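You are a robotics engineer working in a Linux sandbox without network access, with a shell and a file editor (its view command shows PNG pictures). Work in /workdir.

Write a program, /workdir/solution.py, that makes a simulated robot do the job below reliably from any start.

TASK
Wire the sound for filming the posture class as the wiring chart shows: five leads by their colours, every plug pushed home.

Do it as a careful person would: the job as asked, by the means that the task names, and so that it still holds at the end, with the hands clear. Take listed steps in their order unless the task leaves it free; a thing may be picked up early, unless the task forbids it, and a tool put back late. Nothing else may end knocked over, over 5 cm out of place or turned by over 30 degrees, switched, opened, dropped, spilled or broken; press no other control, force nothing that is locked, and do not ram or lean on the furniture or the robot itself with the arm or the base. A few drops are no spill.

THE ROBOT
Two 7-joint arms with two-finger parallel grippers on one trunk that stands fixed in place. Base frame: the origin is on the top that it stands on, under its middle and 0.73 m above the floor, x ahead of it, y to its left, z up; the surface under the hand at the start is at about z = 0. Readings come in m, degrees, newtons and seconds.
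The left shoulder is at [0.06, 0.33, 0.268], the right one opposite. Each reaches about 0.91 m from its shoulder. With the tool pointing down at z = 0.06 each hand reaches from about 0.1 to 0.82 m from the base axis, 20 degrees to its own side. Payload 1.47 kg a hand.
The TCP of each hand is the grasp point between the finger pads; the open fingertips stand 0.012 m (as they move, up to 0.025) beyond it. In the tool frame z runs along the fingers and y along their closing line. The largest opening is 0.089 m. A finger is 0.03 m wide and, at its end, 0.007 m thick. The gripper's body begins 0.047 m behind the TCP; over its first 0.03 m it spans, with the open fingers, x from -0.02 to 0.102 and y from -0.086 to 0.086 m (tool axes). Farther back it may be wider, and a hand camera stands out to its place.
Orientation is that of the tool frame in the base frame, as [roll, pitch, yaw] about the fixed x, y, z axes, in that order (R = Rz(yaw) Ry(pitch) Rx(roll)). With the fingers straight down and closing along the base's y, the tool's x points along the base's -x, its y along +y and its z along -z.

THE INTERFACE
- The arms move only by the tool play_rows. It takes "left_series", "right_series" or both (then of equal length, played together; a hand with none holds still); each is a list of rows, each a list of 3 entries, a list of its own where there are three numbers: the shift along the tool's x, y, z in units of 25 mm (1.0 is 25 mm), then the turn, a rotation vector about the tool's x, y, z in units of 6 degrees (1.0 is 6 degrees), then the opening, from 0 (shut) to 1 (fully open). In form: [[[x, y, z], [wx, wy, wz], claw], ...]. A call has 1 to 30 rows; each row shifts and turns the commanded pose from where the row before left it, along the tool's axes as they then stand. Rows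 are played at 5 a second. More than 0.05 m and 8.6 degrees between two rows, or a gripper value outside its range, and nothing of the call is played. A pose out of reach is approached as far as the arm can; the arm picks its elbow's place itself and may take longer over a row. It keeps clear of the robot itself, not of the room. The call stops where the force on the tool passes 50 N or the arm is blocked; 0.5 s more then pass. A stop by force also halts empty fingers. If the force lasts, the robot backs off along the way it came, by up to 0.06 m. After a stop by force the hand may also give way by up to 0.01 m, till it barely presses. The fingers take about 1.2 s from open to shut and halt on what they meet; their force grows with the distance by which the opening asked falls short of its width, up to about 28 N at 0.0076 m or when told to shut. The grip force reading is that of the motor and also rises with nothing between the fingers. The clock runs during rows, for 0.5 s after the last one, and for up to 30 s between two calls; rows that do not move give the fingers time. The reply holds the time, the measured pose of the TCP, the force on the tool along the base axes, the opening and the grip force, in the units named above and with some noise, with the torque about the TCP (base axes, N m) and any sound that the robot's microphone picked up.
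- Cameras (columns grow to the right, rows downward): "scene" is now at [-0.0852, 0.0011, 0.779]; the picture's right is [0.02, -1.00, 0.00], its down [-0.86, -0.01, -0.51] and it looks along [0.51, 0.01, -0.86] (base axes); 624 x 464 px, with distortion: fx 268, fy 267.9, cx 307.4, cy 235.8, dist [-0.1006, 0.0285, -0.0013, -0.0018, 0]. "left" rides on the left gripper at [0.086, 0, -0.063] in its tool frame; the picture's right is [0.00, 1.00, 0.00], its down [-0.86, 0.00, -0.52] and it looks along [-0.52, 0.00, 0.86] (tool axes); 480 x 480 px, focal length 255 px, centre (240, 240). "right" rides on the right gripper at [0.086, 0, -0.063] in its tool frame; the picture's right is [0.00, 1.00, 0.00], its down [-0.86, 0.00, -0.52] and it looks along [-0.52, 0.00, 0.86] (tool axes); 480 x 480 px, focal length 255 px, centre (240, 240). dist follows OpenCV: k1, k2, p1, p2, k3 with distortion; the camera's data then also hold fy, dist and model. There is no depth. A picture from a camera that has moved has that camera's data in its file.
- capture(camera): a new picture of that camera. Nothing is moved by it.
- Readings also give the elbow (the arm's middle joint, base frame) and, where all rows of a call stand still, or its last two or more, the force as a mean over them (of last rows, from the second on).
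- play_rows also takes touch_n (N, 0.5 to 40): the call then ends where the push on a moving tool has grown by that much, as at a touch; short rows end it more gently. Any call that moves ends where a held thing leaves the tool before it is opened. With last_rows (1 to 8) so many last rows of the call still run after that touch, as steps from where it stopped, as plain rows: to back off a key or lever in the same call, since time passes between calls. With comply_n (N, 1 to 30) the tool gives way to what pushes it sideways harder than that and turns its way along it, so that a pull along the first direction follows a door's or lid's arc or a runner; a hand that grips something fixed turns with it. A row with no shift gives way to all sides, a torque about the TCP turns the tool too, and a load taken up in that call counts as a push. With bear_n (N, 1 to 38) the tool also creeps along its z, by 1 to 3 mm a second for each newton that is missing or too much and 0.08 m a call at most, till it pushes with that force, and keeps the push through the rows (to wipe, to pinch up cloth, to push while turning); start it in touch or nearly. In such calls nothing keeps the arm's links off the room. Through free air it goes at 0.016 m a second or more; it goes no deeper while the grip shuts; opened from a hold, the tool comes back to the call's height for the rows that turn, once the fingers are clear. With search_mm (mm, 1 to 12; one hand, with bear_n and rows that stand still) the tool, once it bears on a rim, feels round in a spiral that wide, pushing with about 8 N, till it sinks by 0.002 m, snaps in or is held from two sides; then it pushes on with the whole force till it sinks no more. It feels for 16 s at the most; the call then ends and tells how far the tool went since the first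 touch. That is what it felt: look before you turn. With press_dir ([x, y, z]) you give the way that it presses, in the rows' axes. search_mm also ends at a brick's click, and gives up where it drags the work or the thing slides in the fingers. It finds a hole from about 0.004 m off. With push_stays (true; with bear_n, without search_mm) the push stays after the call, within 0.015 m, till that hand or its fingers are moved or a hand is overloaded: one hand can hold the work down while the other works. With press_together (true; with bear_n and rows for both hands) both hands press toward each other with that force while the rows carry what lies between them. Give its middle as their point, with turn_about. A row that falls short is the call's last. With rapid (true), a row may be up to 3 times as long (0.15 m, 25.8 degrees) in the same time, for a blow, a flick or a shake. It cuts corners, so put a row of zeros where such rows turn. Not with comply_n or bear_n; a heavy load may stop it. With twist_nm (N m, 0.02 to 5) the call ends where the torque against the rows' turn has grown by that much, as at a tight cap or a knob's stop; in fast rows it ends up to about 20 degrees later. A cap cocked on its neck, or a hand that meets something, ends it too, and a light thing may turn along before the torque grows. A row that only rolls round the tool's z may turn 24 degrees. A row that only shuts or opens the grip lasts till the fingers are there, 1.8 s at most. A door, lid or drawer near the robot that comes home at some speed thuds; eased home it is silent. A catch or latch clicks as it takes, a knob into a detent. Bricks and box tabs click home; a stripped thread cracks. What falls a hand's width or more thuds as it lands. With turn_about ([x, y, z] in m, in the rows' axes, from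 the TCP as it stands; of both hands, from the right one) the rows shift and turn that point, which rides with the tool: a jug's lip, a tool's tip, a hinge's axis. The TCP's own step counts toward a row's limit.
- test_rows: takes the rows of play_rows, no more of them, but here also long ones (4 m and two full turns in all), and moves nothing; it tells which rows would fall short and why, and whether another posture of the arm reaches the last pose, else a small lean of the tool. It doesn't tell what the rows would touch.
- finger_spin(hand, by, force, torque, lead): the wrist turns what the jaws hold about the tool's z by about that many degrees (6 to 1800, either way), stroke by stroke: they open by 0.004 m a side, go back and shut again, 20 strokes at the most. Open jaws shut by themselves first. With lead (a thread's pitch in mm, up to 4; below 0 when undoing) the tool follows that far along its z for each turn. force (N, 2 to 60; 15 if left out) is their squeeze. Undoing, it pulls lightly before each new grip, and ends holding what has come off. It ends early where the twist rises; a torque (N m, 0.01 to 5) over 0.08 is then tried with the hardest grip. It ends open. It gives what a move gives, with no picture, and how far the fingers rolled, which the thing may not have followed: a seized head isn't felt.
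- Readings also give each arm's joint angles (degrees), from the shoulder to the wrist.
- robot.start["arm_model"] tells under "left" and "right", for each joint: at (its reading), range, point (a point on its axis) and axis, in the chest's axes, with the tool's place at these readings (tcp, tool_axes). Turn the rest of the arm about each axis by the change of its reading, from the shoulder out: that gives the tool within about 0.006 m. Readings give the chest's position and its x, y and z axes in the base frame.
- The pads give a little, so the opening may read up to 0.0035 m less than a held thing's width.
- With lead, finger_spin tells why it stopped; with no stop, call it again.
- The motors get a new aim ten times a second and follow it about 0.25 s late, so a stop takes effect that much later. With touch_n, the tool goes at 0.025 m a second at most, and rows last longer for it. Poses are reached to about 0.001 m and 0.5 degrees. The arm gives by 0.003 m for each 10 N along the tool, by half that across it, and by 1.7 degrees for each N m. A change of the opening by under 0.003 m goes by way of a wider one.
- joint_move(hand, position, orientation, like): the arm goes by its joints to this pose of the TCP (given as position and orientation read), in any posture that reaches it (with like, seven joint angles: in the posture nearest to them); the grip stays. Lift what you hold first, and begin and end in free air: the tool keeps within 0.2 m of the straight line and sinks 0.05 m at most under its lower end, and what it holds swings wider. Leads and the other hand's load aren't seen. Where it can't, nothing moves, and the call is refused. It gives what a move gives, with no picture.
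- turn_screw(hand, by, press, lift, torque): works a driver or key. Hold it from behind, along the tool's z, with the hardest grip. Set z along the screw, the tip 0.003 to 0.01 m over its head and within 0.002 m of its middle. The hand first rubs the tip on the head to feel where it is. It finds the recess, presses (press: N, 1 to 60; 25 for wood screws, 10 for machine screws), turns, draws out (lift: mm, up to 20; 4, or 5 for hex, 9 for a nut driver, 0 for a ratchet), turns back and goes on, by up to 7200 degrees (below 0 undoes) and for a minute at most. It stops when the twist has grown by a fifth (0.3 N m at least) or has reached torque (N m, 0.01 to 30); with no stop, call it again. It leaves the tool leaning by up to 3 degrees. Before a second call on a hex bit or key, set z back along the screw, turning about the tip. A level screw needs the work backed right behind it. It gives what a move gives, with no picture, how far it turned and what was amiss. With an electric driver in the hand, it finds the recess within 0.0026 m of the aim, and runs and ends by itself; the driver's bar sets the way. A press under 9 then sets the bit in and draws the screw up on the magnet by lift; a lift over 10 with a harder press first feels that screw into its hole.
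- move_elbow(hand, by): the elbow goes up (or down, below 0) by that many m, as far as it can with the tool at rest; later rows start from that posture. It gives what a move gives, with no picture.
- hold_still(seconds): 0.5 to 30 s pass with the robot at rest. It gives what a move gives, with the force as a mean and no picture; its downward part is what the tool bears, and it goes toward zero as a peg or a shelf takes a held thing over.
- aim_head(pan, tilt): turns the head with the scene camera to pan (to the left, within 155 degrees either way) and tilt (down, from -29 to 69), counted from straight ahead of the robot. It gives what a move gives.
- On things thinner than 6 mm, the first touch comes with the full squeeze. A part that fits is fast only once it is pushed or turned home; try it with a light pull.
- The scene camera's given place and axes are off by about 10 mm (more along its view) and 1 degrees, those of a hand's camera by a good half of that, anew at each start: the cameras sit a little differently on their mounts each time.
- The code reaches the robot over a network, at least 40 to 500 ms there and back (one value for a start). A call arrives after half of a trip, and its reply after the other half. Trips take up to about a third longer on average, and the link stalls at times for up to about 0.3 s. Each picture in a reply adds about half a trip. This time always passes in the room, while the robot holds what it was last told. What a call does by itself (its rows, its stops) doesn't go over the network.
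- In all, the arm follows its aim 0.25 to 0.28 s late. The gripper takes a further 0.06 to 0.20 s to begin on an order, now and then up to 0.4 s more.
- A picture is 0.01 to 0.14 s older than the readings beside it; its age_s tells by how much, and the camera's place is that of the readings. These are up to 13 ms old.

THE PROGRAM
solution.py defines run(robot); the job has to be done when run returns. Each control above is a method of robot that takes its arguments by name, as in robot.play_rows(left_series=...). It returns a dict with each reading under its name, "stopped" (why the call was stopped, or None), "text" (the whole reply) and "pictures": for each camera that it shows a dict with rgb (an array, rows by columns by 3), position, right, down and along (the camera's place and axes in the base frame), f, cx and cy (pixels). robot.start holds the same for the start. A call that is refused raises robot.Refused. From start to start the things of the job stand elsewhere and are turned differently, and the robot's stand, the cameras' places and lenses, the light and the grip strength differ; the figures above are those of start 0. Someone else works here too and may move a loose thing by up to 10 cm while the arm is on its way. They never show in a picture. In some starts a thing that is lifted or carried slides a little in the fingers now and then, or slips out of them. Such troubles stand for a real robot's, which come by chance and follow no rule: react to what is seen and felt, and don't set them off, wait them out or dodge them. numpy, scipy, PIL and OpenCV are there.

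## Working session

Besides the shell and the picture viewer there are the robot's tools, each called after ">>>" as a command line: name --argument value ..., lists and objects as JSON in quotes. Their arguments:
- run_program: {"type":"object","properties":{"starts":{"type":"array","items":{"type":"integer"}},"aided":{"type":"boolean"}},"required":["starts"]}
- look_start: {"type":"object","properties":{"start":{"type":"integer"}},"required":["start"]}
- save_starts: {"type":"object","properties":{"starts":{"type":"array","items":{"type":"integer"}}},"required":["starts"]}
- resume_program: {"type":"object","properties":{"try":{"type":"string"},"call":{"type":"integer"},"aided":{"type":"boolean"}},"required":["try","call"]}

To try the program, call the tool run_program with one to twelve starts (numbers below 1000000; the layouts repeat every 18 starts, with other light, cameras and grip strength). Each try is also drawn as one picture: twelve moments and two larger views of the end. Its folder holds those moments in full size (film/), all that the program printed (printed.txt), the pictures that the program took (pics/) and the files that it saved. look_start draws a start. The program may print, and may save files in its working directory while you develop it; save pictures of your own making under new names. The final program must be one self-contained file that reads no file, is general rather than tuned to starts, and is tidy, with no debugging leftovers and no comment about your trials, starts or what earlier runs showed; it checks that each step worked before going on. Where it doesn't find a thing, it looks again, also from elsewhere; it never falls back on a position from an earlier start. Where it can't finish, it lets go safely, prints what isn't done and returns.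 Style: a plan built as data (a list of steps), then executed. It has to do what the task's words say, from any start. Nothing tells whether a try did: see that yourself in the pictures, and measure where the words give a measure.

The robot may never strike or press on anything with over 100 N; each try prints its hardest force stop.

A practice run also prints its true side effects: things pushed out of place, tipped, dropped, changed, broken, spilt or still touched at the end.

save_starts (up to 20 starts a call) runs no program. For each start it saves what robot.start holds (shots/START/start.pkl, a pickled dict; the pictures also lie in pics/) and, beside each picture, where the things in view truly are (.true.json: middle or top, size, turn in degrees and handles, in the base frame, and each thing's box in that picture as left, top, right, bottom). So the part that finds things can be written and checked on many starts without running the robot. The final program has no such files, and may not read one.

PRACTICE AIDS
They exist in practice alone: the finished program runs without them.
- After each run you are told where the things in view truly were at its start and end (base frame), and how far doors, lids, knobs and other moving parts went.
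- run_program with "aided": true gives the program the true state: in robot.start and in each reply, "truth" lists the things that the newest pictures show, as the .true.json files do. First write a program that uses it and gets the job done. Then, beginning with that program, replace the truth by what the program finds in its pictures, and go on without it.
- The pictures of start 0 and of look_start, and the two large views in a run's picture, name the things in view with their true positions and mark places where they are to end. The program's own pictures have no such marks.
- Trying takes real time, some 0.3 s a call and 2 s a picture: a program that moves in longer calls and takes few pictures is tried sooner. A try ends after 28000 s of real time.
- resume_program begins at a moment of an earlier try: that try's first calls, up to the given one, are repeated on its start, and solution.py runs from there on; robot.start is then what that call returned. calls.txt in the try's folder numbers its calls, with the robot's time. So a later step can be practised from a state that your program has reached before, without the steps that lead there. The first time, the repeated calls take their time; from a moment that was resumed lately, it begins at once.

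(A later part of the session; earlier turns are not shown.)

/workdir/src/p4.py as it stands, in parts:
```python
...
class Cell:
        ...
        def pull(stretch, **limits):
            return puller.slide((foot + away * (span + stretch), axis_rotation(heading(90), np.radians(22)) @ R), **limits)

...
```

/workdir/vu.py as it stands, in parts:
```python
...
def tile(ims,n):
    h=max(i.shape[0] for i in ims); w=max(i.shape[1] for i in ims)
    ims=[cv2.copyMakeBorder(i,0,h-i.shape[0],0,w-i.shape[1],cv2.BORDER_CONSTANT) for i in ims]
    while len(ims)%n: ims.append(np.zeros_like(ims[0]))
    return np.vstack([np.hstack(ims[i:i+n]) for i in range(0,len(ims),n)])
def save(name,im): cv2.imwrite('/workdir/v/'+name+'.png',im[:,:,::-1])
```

```bash
cd /workdir && for s in 42 60 52 70; do echo "== $s"; grep -aE "grip device|pulled|tug|put back|MOVED|SETBACK|refused" runs/040_start$s/log.txt | cut -c1-330 | head -24; done
```

```text
== 42
grip device CLIP OUT left [-39. -47. 62. 154. 48. 60. 167.] [ 0.05 -0. -1. ]
MOVED clip microphone receiver t 117.3 total [-34. 0. 9.] -1.0
MOVED clip microphone receiver t 119.6 total [-34. 41. 14.] -1.0
MOVED clip microphone receiver t 121.8 total [-12. 36. 13.] -32.0
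== 60
grip device CLIP OUT left [-39. -47. 62. 154. 48. 60. 167.] [ 0.05 -0. -1. ]
MOVED clip microphone receiver t 157.1 total [-35. 0. 9.] 0.0
MOVED clip microphone receiver t 159.4 total [-34. 43. 15.] 0.0
MOVED clip microphone receiver t 161.4 total [-13. 34. 12.] -32.0
MOVED clip microphone receiver t 168.5 total [-19. 20. 10.] -32.0
pulled 32 -10 F=[1.7, 13.0, 0.7] gap=0.0075 the force on t F=[-0.3, -12.3, -1.7] gap=0.07 the force on t [ -7. -17. 0.] 1.0 [-36. 4. 35. 151. 40. 53. 117.]
MOVED clip microphone receiver t 171.7 total [-34. 41. 13.] 0.0
MOVED clip microphone receiver t 173.9 total [-35. 0. 20.] 0.0
tug True 5 F=[1.3, 1.9, -0.6] gap=0.0075 the force on t F=[-0.2, -2.9, -5.0] gap=0.07 the force on t
MOVED clip microphone receiver t 180.5 total [-34. -1. 8.] 0.0
MOVED clip microphone receiver t 182.7 total [-34. 43. 14.] 0.0
MOVED clip microphone receiver t 184.8 total [-50. 38. 14.] 20.0
MOVED clip microphone receiver t 193.1 total [-50. 20. 10.] 17.0
pulled -20 20 F=[2.0, 11.3, -0.5] gap=0.0075 the force on t F=[-1.7, -11.5, -1.3] gap=0.07 the force on t [ -3. -17. 1.] 3.0 [ -7. -17. 24. 172. 97. 36. 127.]
MOVED clip microphone receiver t 196.3 total [-34. 42. 14.] 0.0
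MOVED clip microphone receiver t 198.6 total [-34. 0. 19.] 0.0
tug True 4 F=[-1.2, 2.9, -0.2] gap=0.0075 the force on t F=[0.2, -2.1, -4.3] gap=0.07 the force on t
MOVED clip microphone receiver t 203.9 total [-34. 0. 7.] 0.0
MOVED clip microphone receiver t 206.1 total [-35. 42. 15.] 0.0
MOVED clip microphone receiver t 208.2 total [-11. 36. 12.] -32.0
MOVED clip microphone receiver t 215.3 total [-20. 18. 10.] -32.0
pulled 32 -10 F=[2.3, 11.2, 0.0] gap=0.0075 the force on t F=[-1.3, -11.1, -1.4] gap=0.07 the force on t [ -8. -19. 1.] 1.0 [-38. 4. 38. 151. 40. 52. 117.]
MOVED clip microphone receiver t 218.5 total [-34. 43. 14.] 0.0
MOVED clip microphone receiver t 220.7 total [-35. -1. 19.] 0.0
== 52
grip device CAM IN right [-41. -47. 62. 157. 53. 51. 155.] [ 0.17 0.02 -0.98]
MOVED video camera t 146.9 total [-34. 1. 8.] 1.0
MOVED video camera t 149.5 total [-31. -42. 10.] 0.0
MOVED video camera t 151.9 total [-13. -27. 9.] 33.0
MOVED video camera t 160.7 total [-19. -16. 7.] 31.0
pulled 32 -11 F=[2.2, -12.4, -0.3] gap=0.0074 the force on t F=[-1.2, 6.3, -7.4] gap=0.0698 the force on t [-8. 19. -1.] 2.0 [-42. 10. 37. 146. 39. 50. 111.]
MOVED video camera t 166.0 total [-32. -42. 12.] 1.0
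MOVED video camera t 168.6 total [-36. 0. 17.] 1.0
tug True 6 F=[0.5, -1.2, 0.0] gap=0.0074 the force on t F=[0.1, 2.0, -9.2] gap=0.0698 the force on t
MOVED video camera t 176.8 total [-35. 1. 6.] 1.0
MOVED video camera t 179.4 total [-32. -41. 11.] 1.0
MOVED video camera t 181.7 total [-46. -38. 11.] -19.0
MOVED video camera t 191.2 total [-52. -23. 7.] -17.0
pulled -20 24 F=[1.6, -9.0, 0.2] gap=0.0074 the force on t F=[-1.5, 10.8, -7.5] gap=0.0698 the force on t [-6. 16. -0.] 2.0 [-32. -14. 42. 168. 101. 38. 115.]
MOVED video camera t 195.5 total [-32. -41. 12.] 1.0
MOVED video camera t 198.1 total [-36. 0. 18.] 1.0
tug True 5 F=[0.4, -2.0, -0.4] gap=0.0074 the force on t F=[0.5, 2.2, -8.2] gap=0.0698 the force on t
MOVED video camera t 205.0 total [-36. 1. 6.] 1.0
MOVED video camera t 207.8 total [-31. -41. 12.] 0.0
MOVED video camera t 210.3 total [-13. -30. 10.] 32.0
MOVED video camera t 218.9 total [-20. -16. 7.] 31.0
pulled 32 -9 F=[2.2, -12.3, -0.3] gap=0.0074 the force on t F=[-1.1, 5.0, -6.1] gap=0.0698 the force on t [-9. 19. -1.] 2.0 [-37. 9. 31. 146. 40. 52. 110.]
MOVED video camera t 223.5 total [-33. -42. 12.] 1.0
MOVED video camera t 226.2 total [-37. 0. 18.] 1.0
== 70
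grip device CAM IN right [-41. -47. 62. 157. 53. 51. 155.] [ 0.17 0.02 -0.98]
MOVED video camera t 129.6 total [-32. 1. 5.] 1.0
MOVED video camera t 132.0 total [-29. -38. 10.] 3.0
MOVED video camera t 134.3 total [ -9. -28. 10.] 32.0
MOVED video camera t 142.2 total [-17. -15. 8.] 32.0
pulled 32 -8 F=[2.2, -11.4, -0.2] gap=0.0074 the force on t F=[-1.6, 7.9, -4.9] gap=0.0703 the force on t [-7. 17. 1.] 1.0 [-38. 9. 32. 146. 40. 52. 110.]
MOVED video camera t 146.0 total [-30. -41. 11.] 1.0
MOVED video camera t 148.4 total [-33. 1. 16.] 1.0
tug True 8 F=[0.6, -1.9, 0.0] gap=0.0074 the force on t F=[1.0, 1.6, -8.2] gap=0.0703 the force on t
MOVED video camera t 156.0 total [-30. 1. 5.] 1.0
MOVED video camera t 158.3 total [-26. -38. 11.] 2.0
MOVED video camera t 160.1 total [-43. -37. 10.] -19.0
MOVED video camera t 169.0 total [-51. -23. 8.] -17.0
pulled -20 26 F=[2.2, -10.2, 0.0] gap=0.0074 the force on t F=[0.1, 9.3, -1.8] gap=0.0703 the force on t [-8. 15. 2.] 3.0 [-28. -14. 37. 169. 98. 38. 116.]
MOVED video camera t 173.4 total [-30. -39. 10.] 1.0
MOVED video camera t 175.9 total [-33. -1. 16.] 1.0
tug True 6 F=[-0.5, -2.0, 0.3] gap=0.0074 the force on t F=[-0.8, 3.4, -9.4] gap=0.0703 the force on t
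MOVED video camera t 181.9 total [-30. 0. 7.] 1.0
MOVED video camera t 184.3 total [-25. -37. 11.] 3.0
MOVED video camera t 186.5 total [-12. -29. 8.] 32.0
MOVED video camera t 194.0 total [-20. -16. 6.] 31.0
pulled 32 -6 F=[1.4, -11.1, 0.5] gap=0.0074 the force on t F=[-1.5, 4.4, -2.0] gap=0.0703 the force on t [-9. 17. 1.] 2.0 [-32. 9. 26. 146. 40. 53. 110.]
MOVED video camera t 197.8 total [-32. -41. 11.] 1.0
MOVED video camera t 200.2 total [-34. 0. 16.] 1.0
```

```bash
cd /workdir && for s in 42 60 52 70; do echo "== $s"; grep -aE "pulled|tug|put back|SETBACK|refused|^==" runs/040_start$s/log.txt | cut -c1-200 | tail -n +4| head -24; done; tail -5 runs/040_start42/calls.txt | cut -c1-200; cat pv.py; ls runs/040_start60/pics | grep png | tr '\n' ' ' | cut -c1-900
```

```text
== 42
== 60
tug True 4 F=[-1.2, 2.9, -0.2] gap=0.0075 the force on t F=[0.2, -2.1, -4.3] gap=0.07 the force on t
pulled 32 -10 F=[2.3, 11.2, 0.0] gap=0.0075 the force on t F=[-1.3, -11.1, -1.4] gap=0.07 the force on t [ -8. -19. 1.] 1.0 [-38. 4. 38. 151. 40. 52. 117.]
tug True 5 F=[0.2, 2.3, -0.9] gap=0.0075 the force on t F=[-0.7, -3.1, -3.8] gap=0.07 the force on t
pulled -20 21 F=[2.5, 10.9, -0.7] gap=0.0075 the force on t F=[-1.3, -10.8, -3.9] gap=0.07 the force on t [ -4. -18. 1.] 3.0 [ -7. -17. 24. 172. 96. 35. 127.]
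tug True 4 F=[0.4, 2.3, -0.6] gap=0.0075 the force on t F=[-1.3, -3.8, -4.5] gap=0.07 the force on t
put back [-0. 0. 2.] F=[-1.5, -2.0, 0.9] gap=0.07 
SETBACK free the leads that run under a device the purple lead is still held under the device with CLIP OUT
pulled 32 19 F=[1.0, 5.6, 0.8] gap=0.0069 the force on t F=[-0.6, -6.2, -2.0] gap=0.0698 the force on t [ -7. -14. -0.] 1.0 [-38. 5. 37. 151. 39. 52. 117.]
tug True 38 F=[1.6, 1.7, 0.7] gap=0.0069 the force on t F=[-0.1, -3.2, -4.5] gap=0.0698 the force on t
pulled -20 50 F=[0.9, 6.1, 0.3] gap=0.0069 the force on t F=[-0.9, -5.2, -3.8] gap=0.0698 the force on t [ -3. -15. 0.] 3.0 [-11. -17. 28. 172. 97. 36. 127.]
tug True 38 F=[0.7, 2.2, -0.2] gap=0.0069 the force on t F=[-0.6, -1.7, -3.9] gap=0.0698 the force on t
pulled 32 18 F=[1.4, 6.2, -0.4] gap=0.0069 the force on t F=[-1.2, -4.3, -2.0] gap=0.0698 the force on t [ -7. -15. -1.] 1.0 [-39. 4. 38. 151. 39. 52. 117.]
tug True 37 F=[-0.5, 1.3, -0.5] gap=0.0069 the force on t F=[-0.4, -1.3, -4.5] gap=0.0698 the force on t
pulled -20 51 F=[1.1, 5.5, -0.7] gap=0.0069 the force on t F=[-1.5, -5.5, -2.9] gap=0.0698 the force on t [ -3. -15. 0.] 3.0 [ -9. -17. 26. 172. 96. 35. 127.]
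tug True 37 F=[0.5, 2.1, 0.0] gap=0.0069 the force on t F=[-0.3, -1.6, -3.6] gap=0.0698 the force on t
put back [-0. 0. 1.] F=[0.8, 0.3, -3.1] gap=0.0698 
SETBACK free the leads that run under a device the purple lead is still held under the device with CLIP OUT
== 52
tug True 5 F=[0.4, -2.0, -0.4] gap=0.0074 the force on t F=[0.5, 2.2, -8.2] gap=0.0698 the force on t
pulled 32 -9 F=[2.2, -12.3, -0.3] gap=0.0074 the force on t F=[-1.1, 5.0, -6.1] gap=0.0698 the force on t [-9. 19. -1.] 2.0 [-37. 9. 31. 146. 40. 52. 110.]
tug True 3 F=[0.4, -1.7, -0.3] gap=0.0074 the force on t F=[-0.4, 2.4, -8.3] gap=0.0698 the force on t
pulled -20 28 F=[1.6, -9.3, 0.1] gap=0.0074 the force on t F=[-2.1, 9.0, -6.8] gap=0.0698 the force on t [-4. 20. 0.] 3.0 [-30. -13. 41. 168. 100. 37. 115.]
tug True 4 F=[0.2, -2.6, -0.1] gap=0.0074 the force on t F=[-0.7, 2.1, -9.8] gap=0.0698 the force on t
put back [0. 1. 2.] F=[-3.5, -3.2, 2.2] gap=0.0698 
SETBACK free the leads that run under a device the green lead is caught on something
SETBACK free the leads that run under a device no hand can get at the device with CAM IN
== 70
tug True 6 F=[-0.5, -2.0, 0.3] gap=0.0074 the force on t F=[-0.8, 3.4, -9.4] gap=0.0703 the force on t
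pulled 32 -6 F=[1.4, -11.1, 0.5] gap=0.0074 the force on t F=[-1.5, 4.4, -2.0] gap=0.0703 the force on t [-9. 17. 1.] 2.0 [-32. 9. 26. 146. 40. 53. 110.]
tug True 6 F=[0.6, -1.7, -0.1] gap=0.0074 the force on t F=[0.2, 1.3, -8.8] gap=0.0703 the force on t
pulled -20 26 F=[1.2, -9.8, 0.9] gap=0.0074 the force on t F=[-1.0, 9.0, -2.5] gap=0.0703 the force on t [-6. 14. 4.] 3.0 [-28. -14. 38. 169. 98. 38. 116.]
tug True 7 F=[-0.1, -2.5, 0.3] gap=0.0074 the force on t F=[-0.4, 1.2, -8.7] gap=0.0703 the force on t
put back [-10. 1. 7.] F=[-0.7, 0.0, -5.8] gap=0.0703 the force on t
SETBACK free the leads that run under a device the green lead is still held under the device with CAM IN
pulled 32 1 F=[1.8, -5.5, 0.7] gap=0.0065 the force on t F=[-1.2, 4.0, -7.3] gap=0.0699 the force on t [-9. 17. -0.] 2.0 [ 112. -18. -118. 146. 24. 49. 122.]
tug True 17 F=[0.1, -1.8, -0.2] gap=0.0065 the force on t F=[-0.8, 1.8, -8.7] gap=0.0699 the force on t
pulled -20 35 F=[1.7, -5.0, 0.5] gap=0.0065 the force on t F=[-0.7, 5.2, -6.7] gap=0.0699 the force on t [-4. 15. 2.] 3.0 [ 120. 28. -112. 169. 97. 58. 120.]
tug True 17 F=[-0.2, -2.5, -0.6] gap=0.0065 the force on t F=[0.3, 1.5, -8.9] gap=0.0699 the force on t
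pulled 32 1 F=[2.1, -6.3, 0.7] gap=0.0065 the force on t F=[-3.4, 2.9, -5.7] gap=0.0699 the force on t [-8. 16. -0.] 2.0 [ 61. 22. -67. 142. 56. 70. 98.]
tug True 16 F=[0.7, -1.3, -0.9] gap=0.0065 the force on t F=[-0.4, 2.3, -7.9] gap=0.0699 the force on t
pulled -20 36 F=[1.6, -5.3, 0.2] gap=0.0065 the force on t F=[-0.6, 4.3, -6.8] gap=0.0699 the force on t [-2. 12. 7.] 2.0 [ 117. 33. -110. 169. 96. 62. 123.]
tug True 16 F=[0.8, -1.2, 0.0] gap=0.0065 the force on t F=[-0.2, 1.0, -8.1] gap=0.0699 the force on t
put back [-0. 0. 10.] F=[-2.2, -0.2, -6.4] gap=0.0699 the force on t
SETBACK free the leads that run under a device the green lead is caught on something
67 117.3 s play_rows
68 119.6 s play_rows
69 121.8 s play_rows
70 122.7 s play_rows
71 123.6 s play_rows
# pv.py RUN cols size  start:time[:n][:o] ...   -> the n pictures from that time on (o = top-down ortho)
import sys,glob,cv2
from vu import *
def pictures(run,s):
    d='runs/%03d_start%s'%(int(run),s)
    ts=[(int(l.split()[0]),float(l.split()[1])) for l in open(d+'/calls.txt') if 'capture' in l]
    fs=[f for f in sorted(glob.glob(d+'/pics/*.png'),key=lambda f:int(f.split('/')[-1].split('_')[0])) if '/000_' not in f]
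    return list(zip(ts[-len(fs):],fs))
if __name__=='__main__':
  ims=[]; size=int(sys.argv[3])
  for a in sys.argv[4:]:
    a=a.split(':'); P=pictures(sys.argv[1],a[0]); n=int(a[2]) if len(a)>2 else 1
    sel=[p for p in P if p[0][1]>=float(a[1])][:n] if n>0 else [p for p in P if p[0][1]<=float(a[1])][n:]
    for (c,t),f in sel:
        im=cv2.imread(f)[:,:,::-1]
        if len(a)>3 and a[3]=='c': im=im[60:330,105:375]
        if len(a)>3 and a[3]=='h': im=im[170:440,105:375]
        im=cv2.resize((255*(im/255.)**.85).astype(np.uint8),(size,size),interpolation=cv2.INTER_AREA if size<len(im) else cv2.INTER_CUBIC).copy()
        cv2.putText(im,f'{a[0]} t{t:.0f} c{c} '+f.split('/')[-1][:-4],(3,14),0,0.5,(255,0,255),1); ims.append(im)
  save('a',tile(ims,int(sys.argv[2])))
000_left.png 000_right.png 000_scene.png 004_left.png 007_left.png 010_left.png 019_left.png 022_left.png 025_left.png 034_right.png 036_right.png 040_right.png 045_right.png 047_right.png 051_right.png 055_right.png 059_left.png 061_right.png 063_right.png 069_right.png 071_right.png 075_left.png 078_left.png 087_left.png 089_left.png 098_right.png 100_right.png 124_left.png 129_left.png 139_left.png 144_left.png 154_left.png 159_left.png 169_left.png 174_left.png 180_left.png 193_right.png 199_left.png 201_right.png 203_left.png 209_right.png 212_right.png 234_left.png 240_left.png 248_left.png 254_left.png 263_left.png 268_left.png 277_left.png 282_left.png 287_left.png 300_right.png 306_left.png 
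```

```bash
cd /workdir
python3 pv.py 40 3 420 60:165:6 && cp v/a.png v/a1.png && python3 pv.py 40 3 420 52:158:6 && cp v/a.png v/a2.png
```

```text
(no output)
```

View /workdir/v/a1.png

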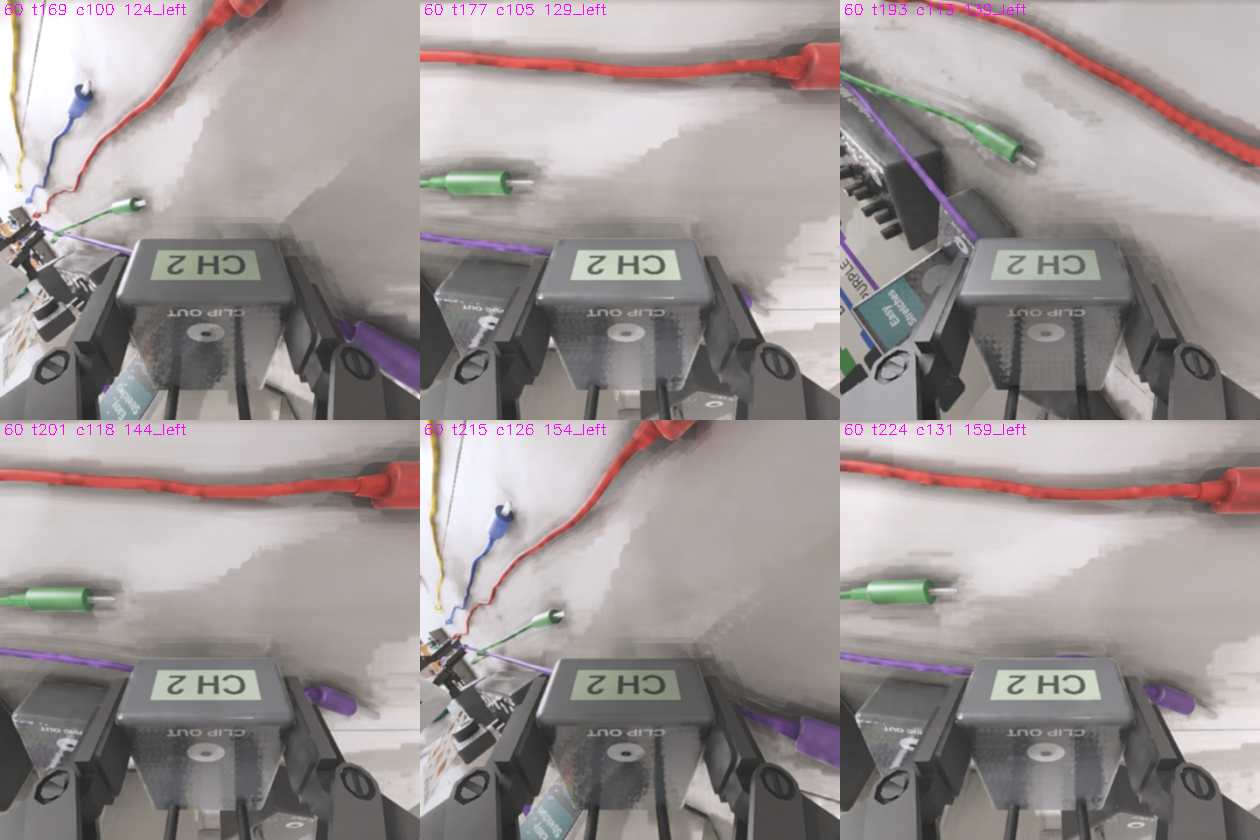

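View /workdir/runs/040_start60/film.png

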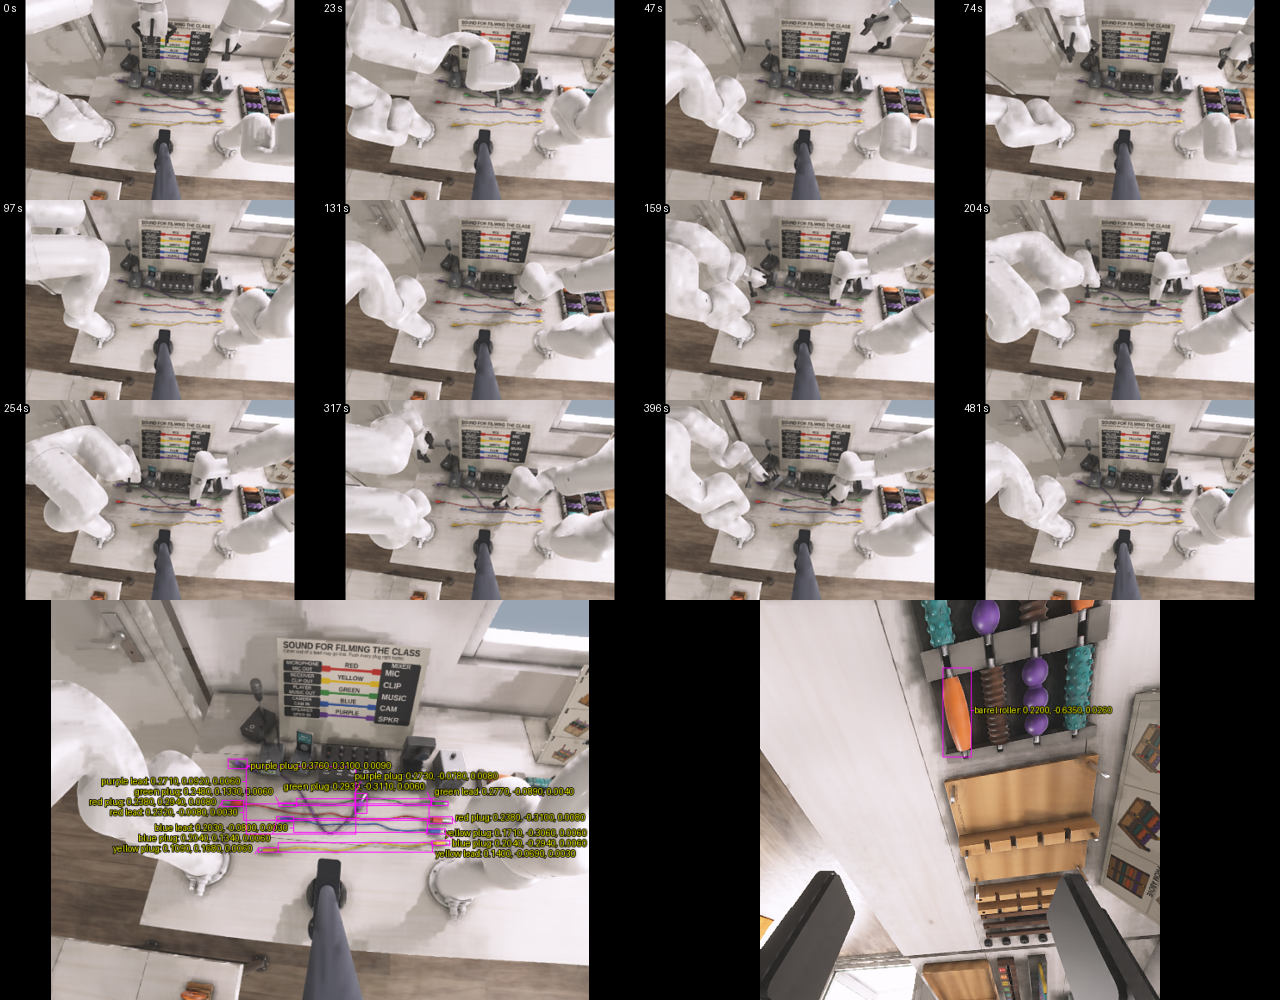

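```bash
cd /workdir && ls -d runs/03[2-8]_* runs/028*; for d in runs/033* runs/037* runs/038* runs/028*; do echo $d; ls $d/pics | grep png | tail -14 | tr '\n' ' '; echo; tail -12 $d/log.txt | cut -c1-200; done; cat src/x_a.py src/res.py
```

```text
runs/028_start6
runs/032_start24
runs/032_start34
runs/033_start34
runs/034_start34
runs/035_start34
runs/036_start34
runs/037_start34
runs/038_start34
runs/033_start34
101_left.png 103_left.png 108_left.png 110_left.png 118_left.png 120_left.png 
MOVED video camera t 154.1 total [ 0. -19. -11.] 8.0
runs/037_start34
111_right.png 117_right.png 123_right.png 129_right.png 135_right.png 136_right.png 138_right.png 
MOVED video camera t 143.0 total [ 1. -10. 4.] 1.0
MOVED video camera t 144.6 total [ 5. -20. 8.] 1.0
MOVED video camera t 167.5 total [ -3. -17. 10.] 5.0
MOVED video camera t 175.2 total [ -7. -10. 9.] 6.0
MOVED video camera t 185.9 total [-14. -2. 9.] 4.0
STOP 185.9 play_rows stopped in row 7 (left hand): the force on the tool passed its limit at 51 N (the readings are from after the stop); the commanded pose is now the measured one
MOVED video camera t 196.3 total [-21. 7. 9.] 4.0
MOVED video camera t 202.1 total [-14. -2. 8.] 5.0
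runs/038_start34
139_right.png 153_left.png 159_left.png 
MOVED video camera t 219.2 total [-32. -12. 60.] 0.0
MOVED video camera t 222.5 total [-33. -22. 105.] 10.0
runs/028_start6
093_left.png 097_left.png 101_left.png 105_left.png 109_left.png 113_left.png 
MOVED clip microphone receiver t 121.4 total [-40. 0. 80.] 0.0
MOVED clip microphone receiver t 123.9 total [-40. 26. 54.] 0.0
MOVED clip microphone receiver t 128.2 total [-45. 21. 50.] 0.0
MOVED clip microphone receiver t 131.8 total [-51. 15. 47.] 0.0
MOVED clip microphone receiver t 134.9 total [-41. 32. 27.] 0.0
def run(robot):
    cell=resumed(robot,32,34); H,P=cell.arms['right'],cell.arms['left']; socket=cell.sockets['CAM IN']
    def show(s): print(s,brief(P),brief(H),things(cell,'green','video'))
    grip=(socket.place*[1,1,0]+[-.008,0,.031],leaning(socket.turn+180,-10))
    P.slide(shifted(P.pose,[0,-.09,-.01]),touch_n=3); P.let_go(.03); P.rise(.2); P.set_gap(FULL_GAP)
    H.slide(shifted(H.pose,[-.03,-.01,.06]),step=.01,touch_n=10)
    H.slide(held_aloft(H,grip,75),step=.01,touch_n=10); show('tilted')
    for place,e in (((.3,-.03,.14),-10),((.34,-.03,.12),-12)):
        d=H.pose[0]+[.02,.03,0]-place; az=azimuth_of(d); ti=np.degrees(np.arctan2(np.hypot(*d[:2]),-d[2]))
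        try:
            pose=camera_pose(place,az,ti+e); q,c=P.options(pose,.005); P.travel(q[np.argsort(c+norm(q-P.joints)/100)][:30:4]); show('look')
            P.slide(shifted(P.pose,unit(d)*.04),touch_n=2); P.look(); P.slide(pose)
        except Setback as x: print(x)
import pickle,sys,os
class Proxy:
    def __init__(s,robot,start): s.__dict__.update(robot=robot,start=start)
    def __getattr__(s,k): return getattr(s.robot,k)
def resumed(robot,run,s,plugged=()):
    st=pickle.load(open(f'/workdir/shots/{s%18}/start.pkl','rb')); r=robot.hold_still(seconds=.5)
    cell=Cell(Proxy(robot,{**st,**r})); now=r['time']; f=f'/workdir/runs/{run:03d}_start{s}/state.pkl'
    if os.path.exists(f):
        S=pickle.load(open(f,'rb')); K,A=S[max(t for t in S if t<=now+.1)]
        cell.sockets={k:Socket(k,p,t,{l.colour:l for l in LEADS}.get(c),h,fa) for k,(p,t,c,h,fa) in K.items()}
    else:
        K,A=pickle.load(open(f'/workdir/v/cell{run}_{s}.pkl','rb')); cell.sockets={k:Socket(k,*x) for k,x in K.items()}; t=0
        for l in open(f'/workdir/runs/{run:03d}_start{s}/log.txt'):
            if l.startswith('=='): t=float(l.split()[-1]); lead=[x for x in LEADS if x.colour==l.split()[1]][0]
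            if t>now: break
            if l.startswith('DONE'): x=re.match(r'DONE (.*) (True|False)',l); cell.sockets[x[1]].lead=lead; cell.sockets[x[1]].home=x[2]=='True'
    for a,(mo,w) in zip(cell.arms.values(),A):
        a.mount,a.white=mo,w
        if r[a.name+'_gripper_force']>10: a.opening=0.0
    return cell
def things(cell,*names): return [(t['name'],t['centre'],t.get('yaw'),t.get('tilt')) for t in cell.reading.get('truth',[]) if any(n in t['name'] for n in names)]
```

```bash
cd /workdir && python3 - <<'E'
import cv2,numpy as np
from vu import *
fs=['runs/033_start34/pics/103_left.png','runs/033_start34/pics/110_left.png','runs/033_start34/pics/120_left.png','runs/038_start34/pics/153_left.png','runs/038_start34/pics/159_left.png','runs/028_start6/pics/105_left.png']
ims=[]
for f in fs:
    im=cv2.imread(f)[:,:,::-1]; im=(255*(im/255.)**.6).astype(np.uint8); ims.append(im.copy())
save('a',tile(ims,3))
E
cat runs/028_start6/printed.txt | cut -c1-300 | head -20; cat runs/037_start34/printed.txt | cut -c1-250 | head -30; cat runs/036_start34/printed.txt | cut -c1-250 | head -30
```

```text
up [ 0.221 -0.131  0.07 ] F=[-0.6, 0.2, 0.0] gap=0.0149   [([0.296, 0.079, 0.044], None)] [[0.351, 0.275, 0.023]]
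[1, 0, 0] -35 [ 0.17 -0.57 -0.81]
tug True [ 0.203 -0.203  0.064] F=[1.3, 3.9, -0.8] gap=0.0149   [([0.271, 0.044, 0.068], None)] [[0.348, 0.267, 0.015]]
tug True [ 0.201 -0.214  0.064] F=[0.2, 4.4, -0.5] gap=0.0149   [([0.268, 0.035, 0.063], None)] [[0.343, 0.26, 0.013]]
[1, 0, 0] -60 [ 0.17 -0.85 -0.49]
tug True [ 0.2   -0.214  0.063] F=[0.2, -0.8, -0.4] gap=0.0149   [([0.254, 0.03, 0.012], None)] [[0.339, 0.256, 0.008]]
tug False [ 0.178 -0.299  0.053] F=[0.1, -0.6, -0.3] gap=0.0149   [([0.239, -0.051, 0.011], None)] [[0.321, 0.192, 0.008]]
10 False F=[0.4, -0.3, -3.5] gap=0.0709  
20 False F=[-0.9, -0.8, -2.2] gap=0.0705  
30 False F=[0.6, 4.4, -0.2] gap=0.0705  
38 True F=[-1.7, -1.8, -0.9] gap=0.0709  the force on t
rolled F=[-0.2, -0.6, -0.1] gap=0.0065  the force on t F=[-1.7, -1.8, -0.9] gap=0.0709  the force on t [([0.297, 0.092, 0.015], 9.0, 91), ([0.395, -0.31, 0.007], 179.0, 94), ([0.436, -0.251, 0.069], -82.0, 32)]
3 F=[1.7, -7.9, 1.0] gap=0.0065   F=[-1.2, 6.8, -3.0] gap=0.0709   [([0.289, 0.121, 0.017], 7.0, 90), ([0.394, -0.306, 0.008], 171.0, 97), ([0.435, -0.248, 0.069], -82.0, 32)]
7 F=[4.8, -18.0, 0.9] gap=0.0065   F=[-4.4, 17.0, -3.5] gap=0.0704   [([0.289, 0.132, 0.02], 3.0, 89), ([0.391, -0.299, 0.008], 176.0, 98), ([0.431, -0.242, 0.069], -82.0, 33)]
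11 F=[9.6, -30.4, 0.5] gap=0.0076   F=[-9.8, 29.0, -0.7] gap=0.07   [([0.285, 0.148, 0.024], -8.0, 86), ([0.362, -0.285, 0.008], 132.0, 97), ([0.426, -0.234, 0.068], -81.0, 34)]
15 F=[5.2, -20.7, 0.3] gap=0.008   F=[-3.0, 9.8, -2.4] gap=0.07   [([0.289, 0.157, 0.035], -14.0, 84), ([0.352, -0.271, 0.008], 57.0, 96), ([0.419, -0.226, 0.068], -83.0, 35)]
19 F=[8.6, -41.3, -0.3] gap=0.008   F=[-7.6, 29.2, -2.7] gap=0.07   [([0.285, 0.178, 0.041], -14.0, 84), ([0.348, -0.259, 0.008], 77.0, 98), ([0.411, -0.215, 0.068], -82.0, 36)]
[(1, 2, 65, 709), (3, 5, 65, 709), (5, 7, 65, 709), (6, 8, 65, 709), (10, 10, 65, 704), (11, 12, 65, 704), (13, 15, 65, 704), (17, 19, 65, 704), (21, 22, 65, 704), (26, 27, 65, 700), (31, 30, 65, 700), (40, 32, 76, 700), (44, 36, 76, 700), (51, 40, 8
held F=[8.6, -41.3, -0.3] gap=0.008   F=[-7.6, 29.2, -2.7] gap=0.07   [([0.285, 0.178, 0.041], -14.0, 84), ([0.348, -0.259, 0.008], 78.0, 98), ([0.411, -0.215, 0.068], -82.0, 36)]
0.2678845345658394
[ 0.18735949 -0.0337715   0.05      ] 0
False
front F=[0.4, 0.6, -0.1] gap=0.0065   F=[0.0, 2.9, 0.2] gap=0.071   [([0.157, -0.014, 0.029], 58.0, 90), ([0.392, -0.314, 0.007], 178.0, 93), ([0.434, -0.225, 0.059], -86.0, 1)]
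3 F=[10.7, -8.3, -0.5] gap=0.0065   F=[-6.2, 4.7, 1.5] gap=0.071   [([0.122, 0.017, 0.03], 55.0, 89), ([0.389, -0.311, 0.007], 175.0, 93), ([0.431, -0.222, 0.059], -86.0, 1)]
7 F=[22.9, -19.0, -2.5] gap=0.0065   F=[-17.7, 13.4, 4.2] gap=0.0706   [([0.109, 0.028, 0.031], 52.0, 89), ([0.386, -0.305, 0.008], -174.0, 96), ([0.423, -0.216, 0.059], -84.0, 2)]
[(1, 4, 65, 710), (3, 6, 65, 710), (7, 9, 65, 710), (9, 14, 65, 710), (12, 17, 65, 710), (15, 20, 65, 706), (20, 24, 65, 706), (26, 30, 65, 706), (35, 29, 76, 698), (40, 36, 76, 698), (47, 41, 76, 698)]
held F=[31.3, -26.5, -4.5] gap=0.0076   F=[-27.1, 22.9, 7.3] gap=0.0698   [([0.098, 0.038, 0.034], 68.0, 93), ([0.38, -0.299, 0.007], -173.0, 95), ([0.416, -0.209, 0.06], -83.0, 2)]
```

View /workdir/v/a.png

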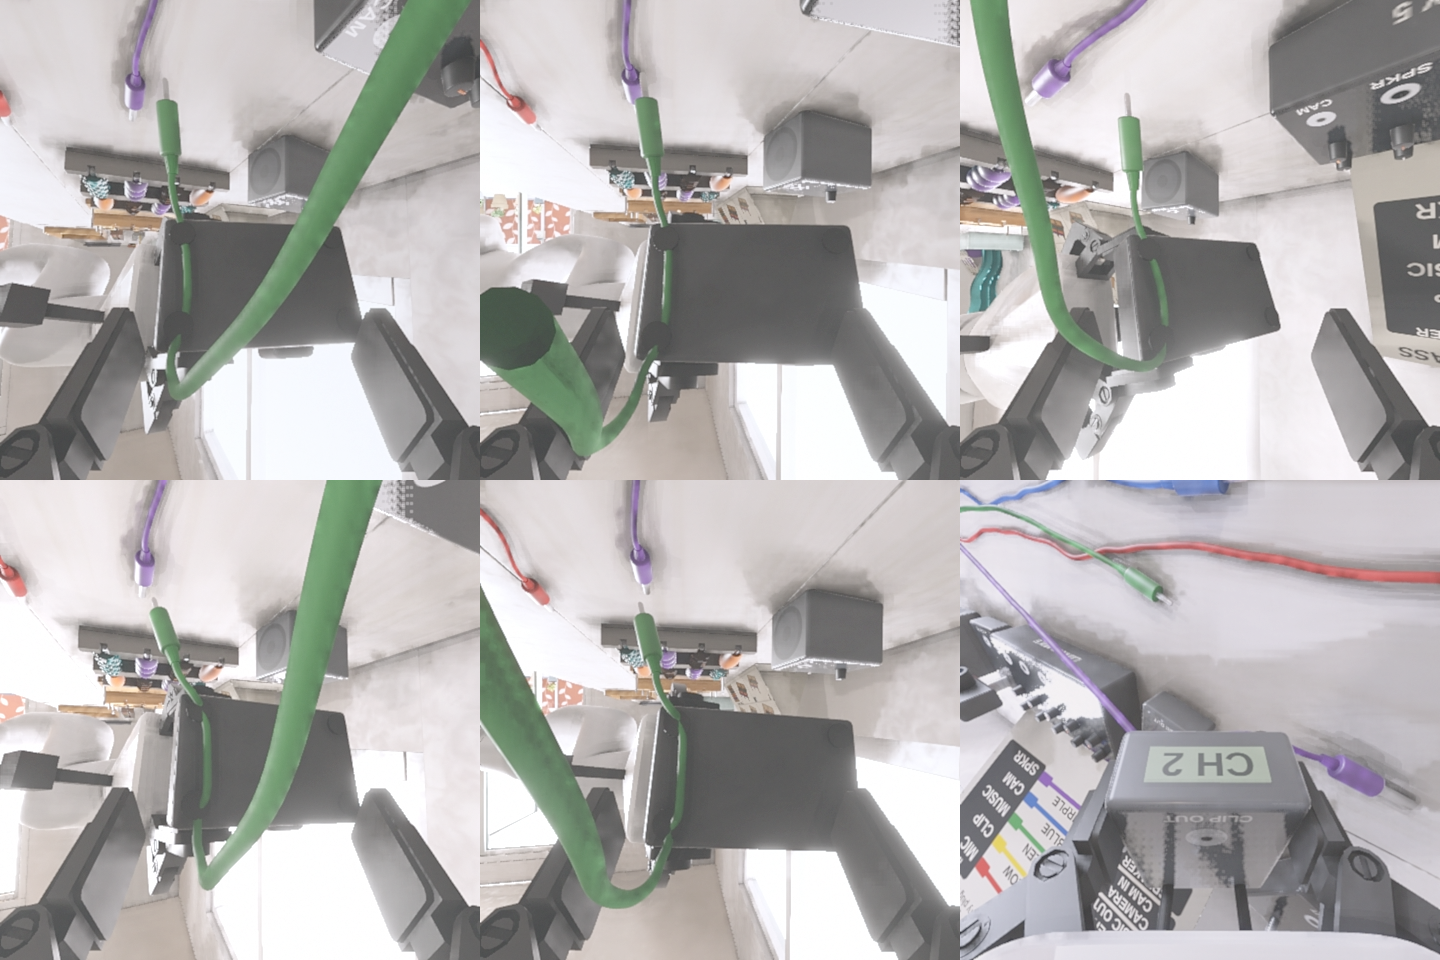

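```bash
cd /workdir && python3 - <<'E'
import cv2,numpy as np
from vu import *
fs=[('runs/033_start34/pics/103_left.png',180,280),('runs/033_start34/pics/110_left.png',180,285),('runs/038_start34/pics/153_left.png',200,275),('runs/038_start34/pics/159_left.png',190,285)]
ims=[]
for f,x,y in fs:
    im=cv2.imread(f)[:,:,::-1][y-95:y+95,x-40:x+40].astype(float); im=np.clip((im/255)/0.3,0,1)**.7
    ims.append(cv2.resize((im*255).astype(np.uint8),None,fx=4.5,fy=4.5,interpolation=cv2.INTER_CUBIC))
save('a',np.hstack(ims))
E
```

```text
(no output)
```

View /workdir/v/a.png

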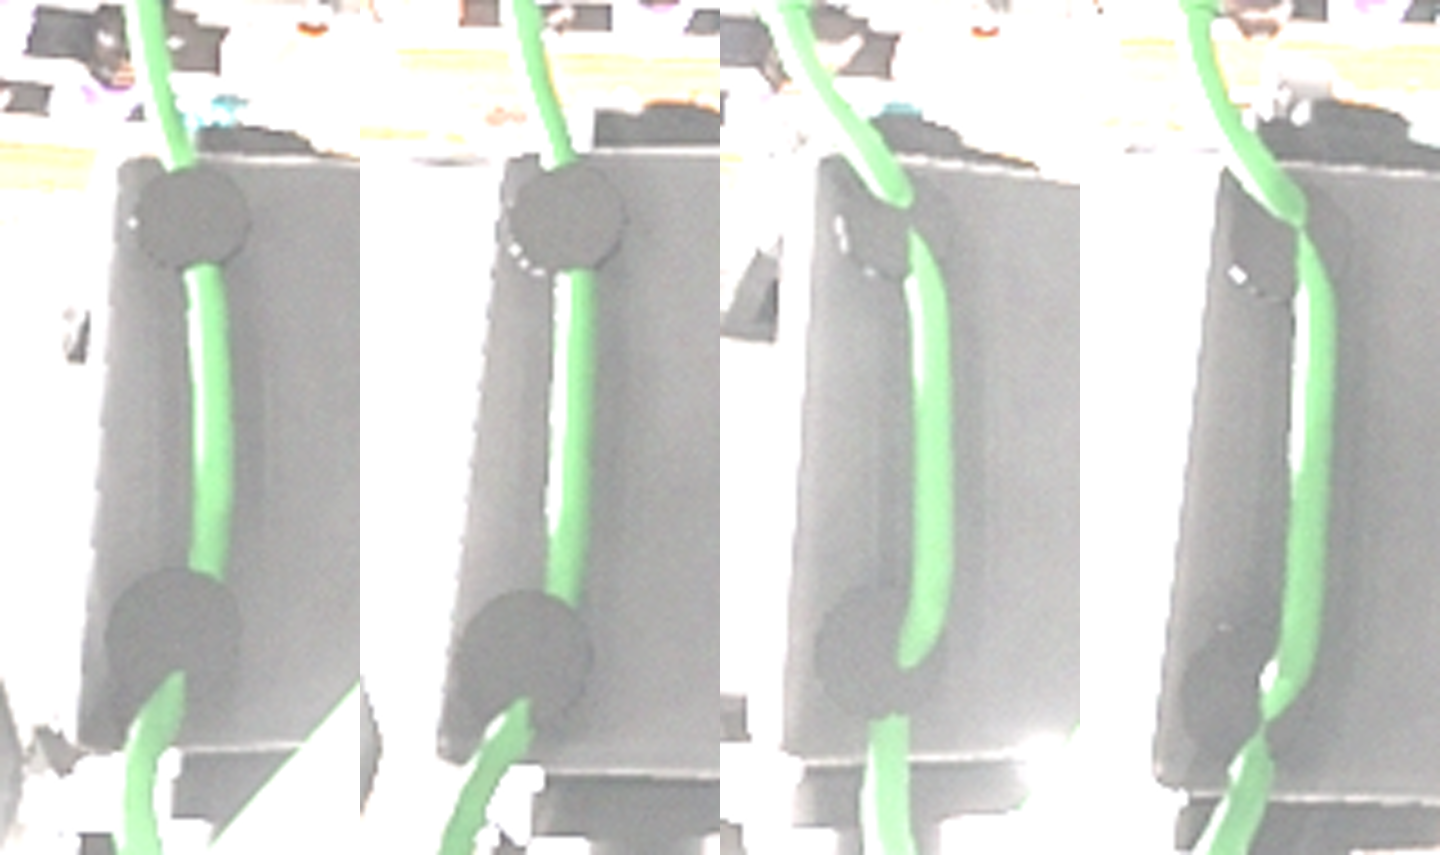

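```bash
cd /workdir && python3 pv.py 40 4 350 52:158:10 70:290:6
```

```text
(no output)
```

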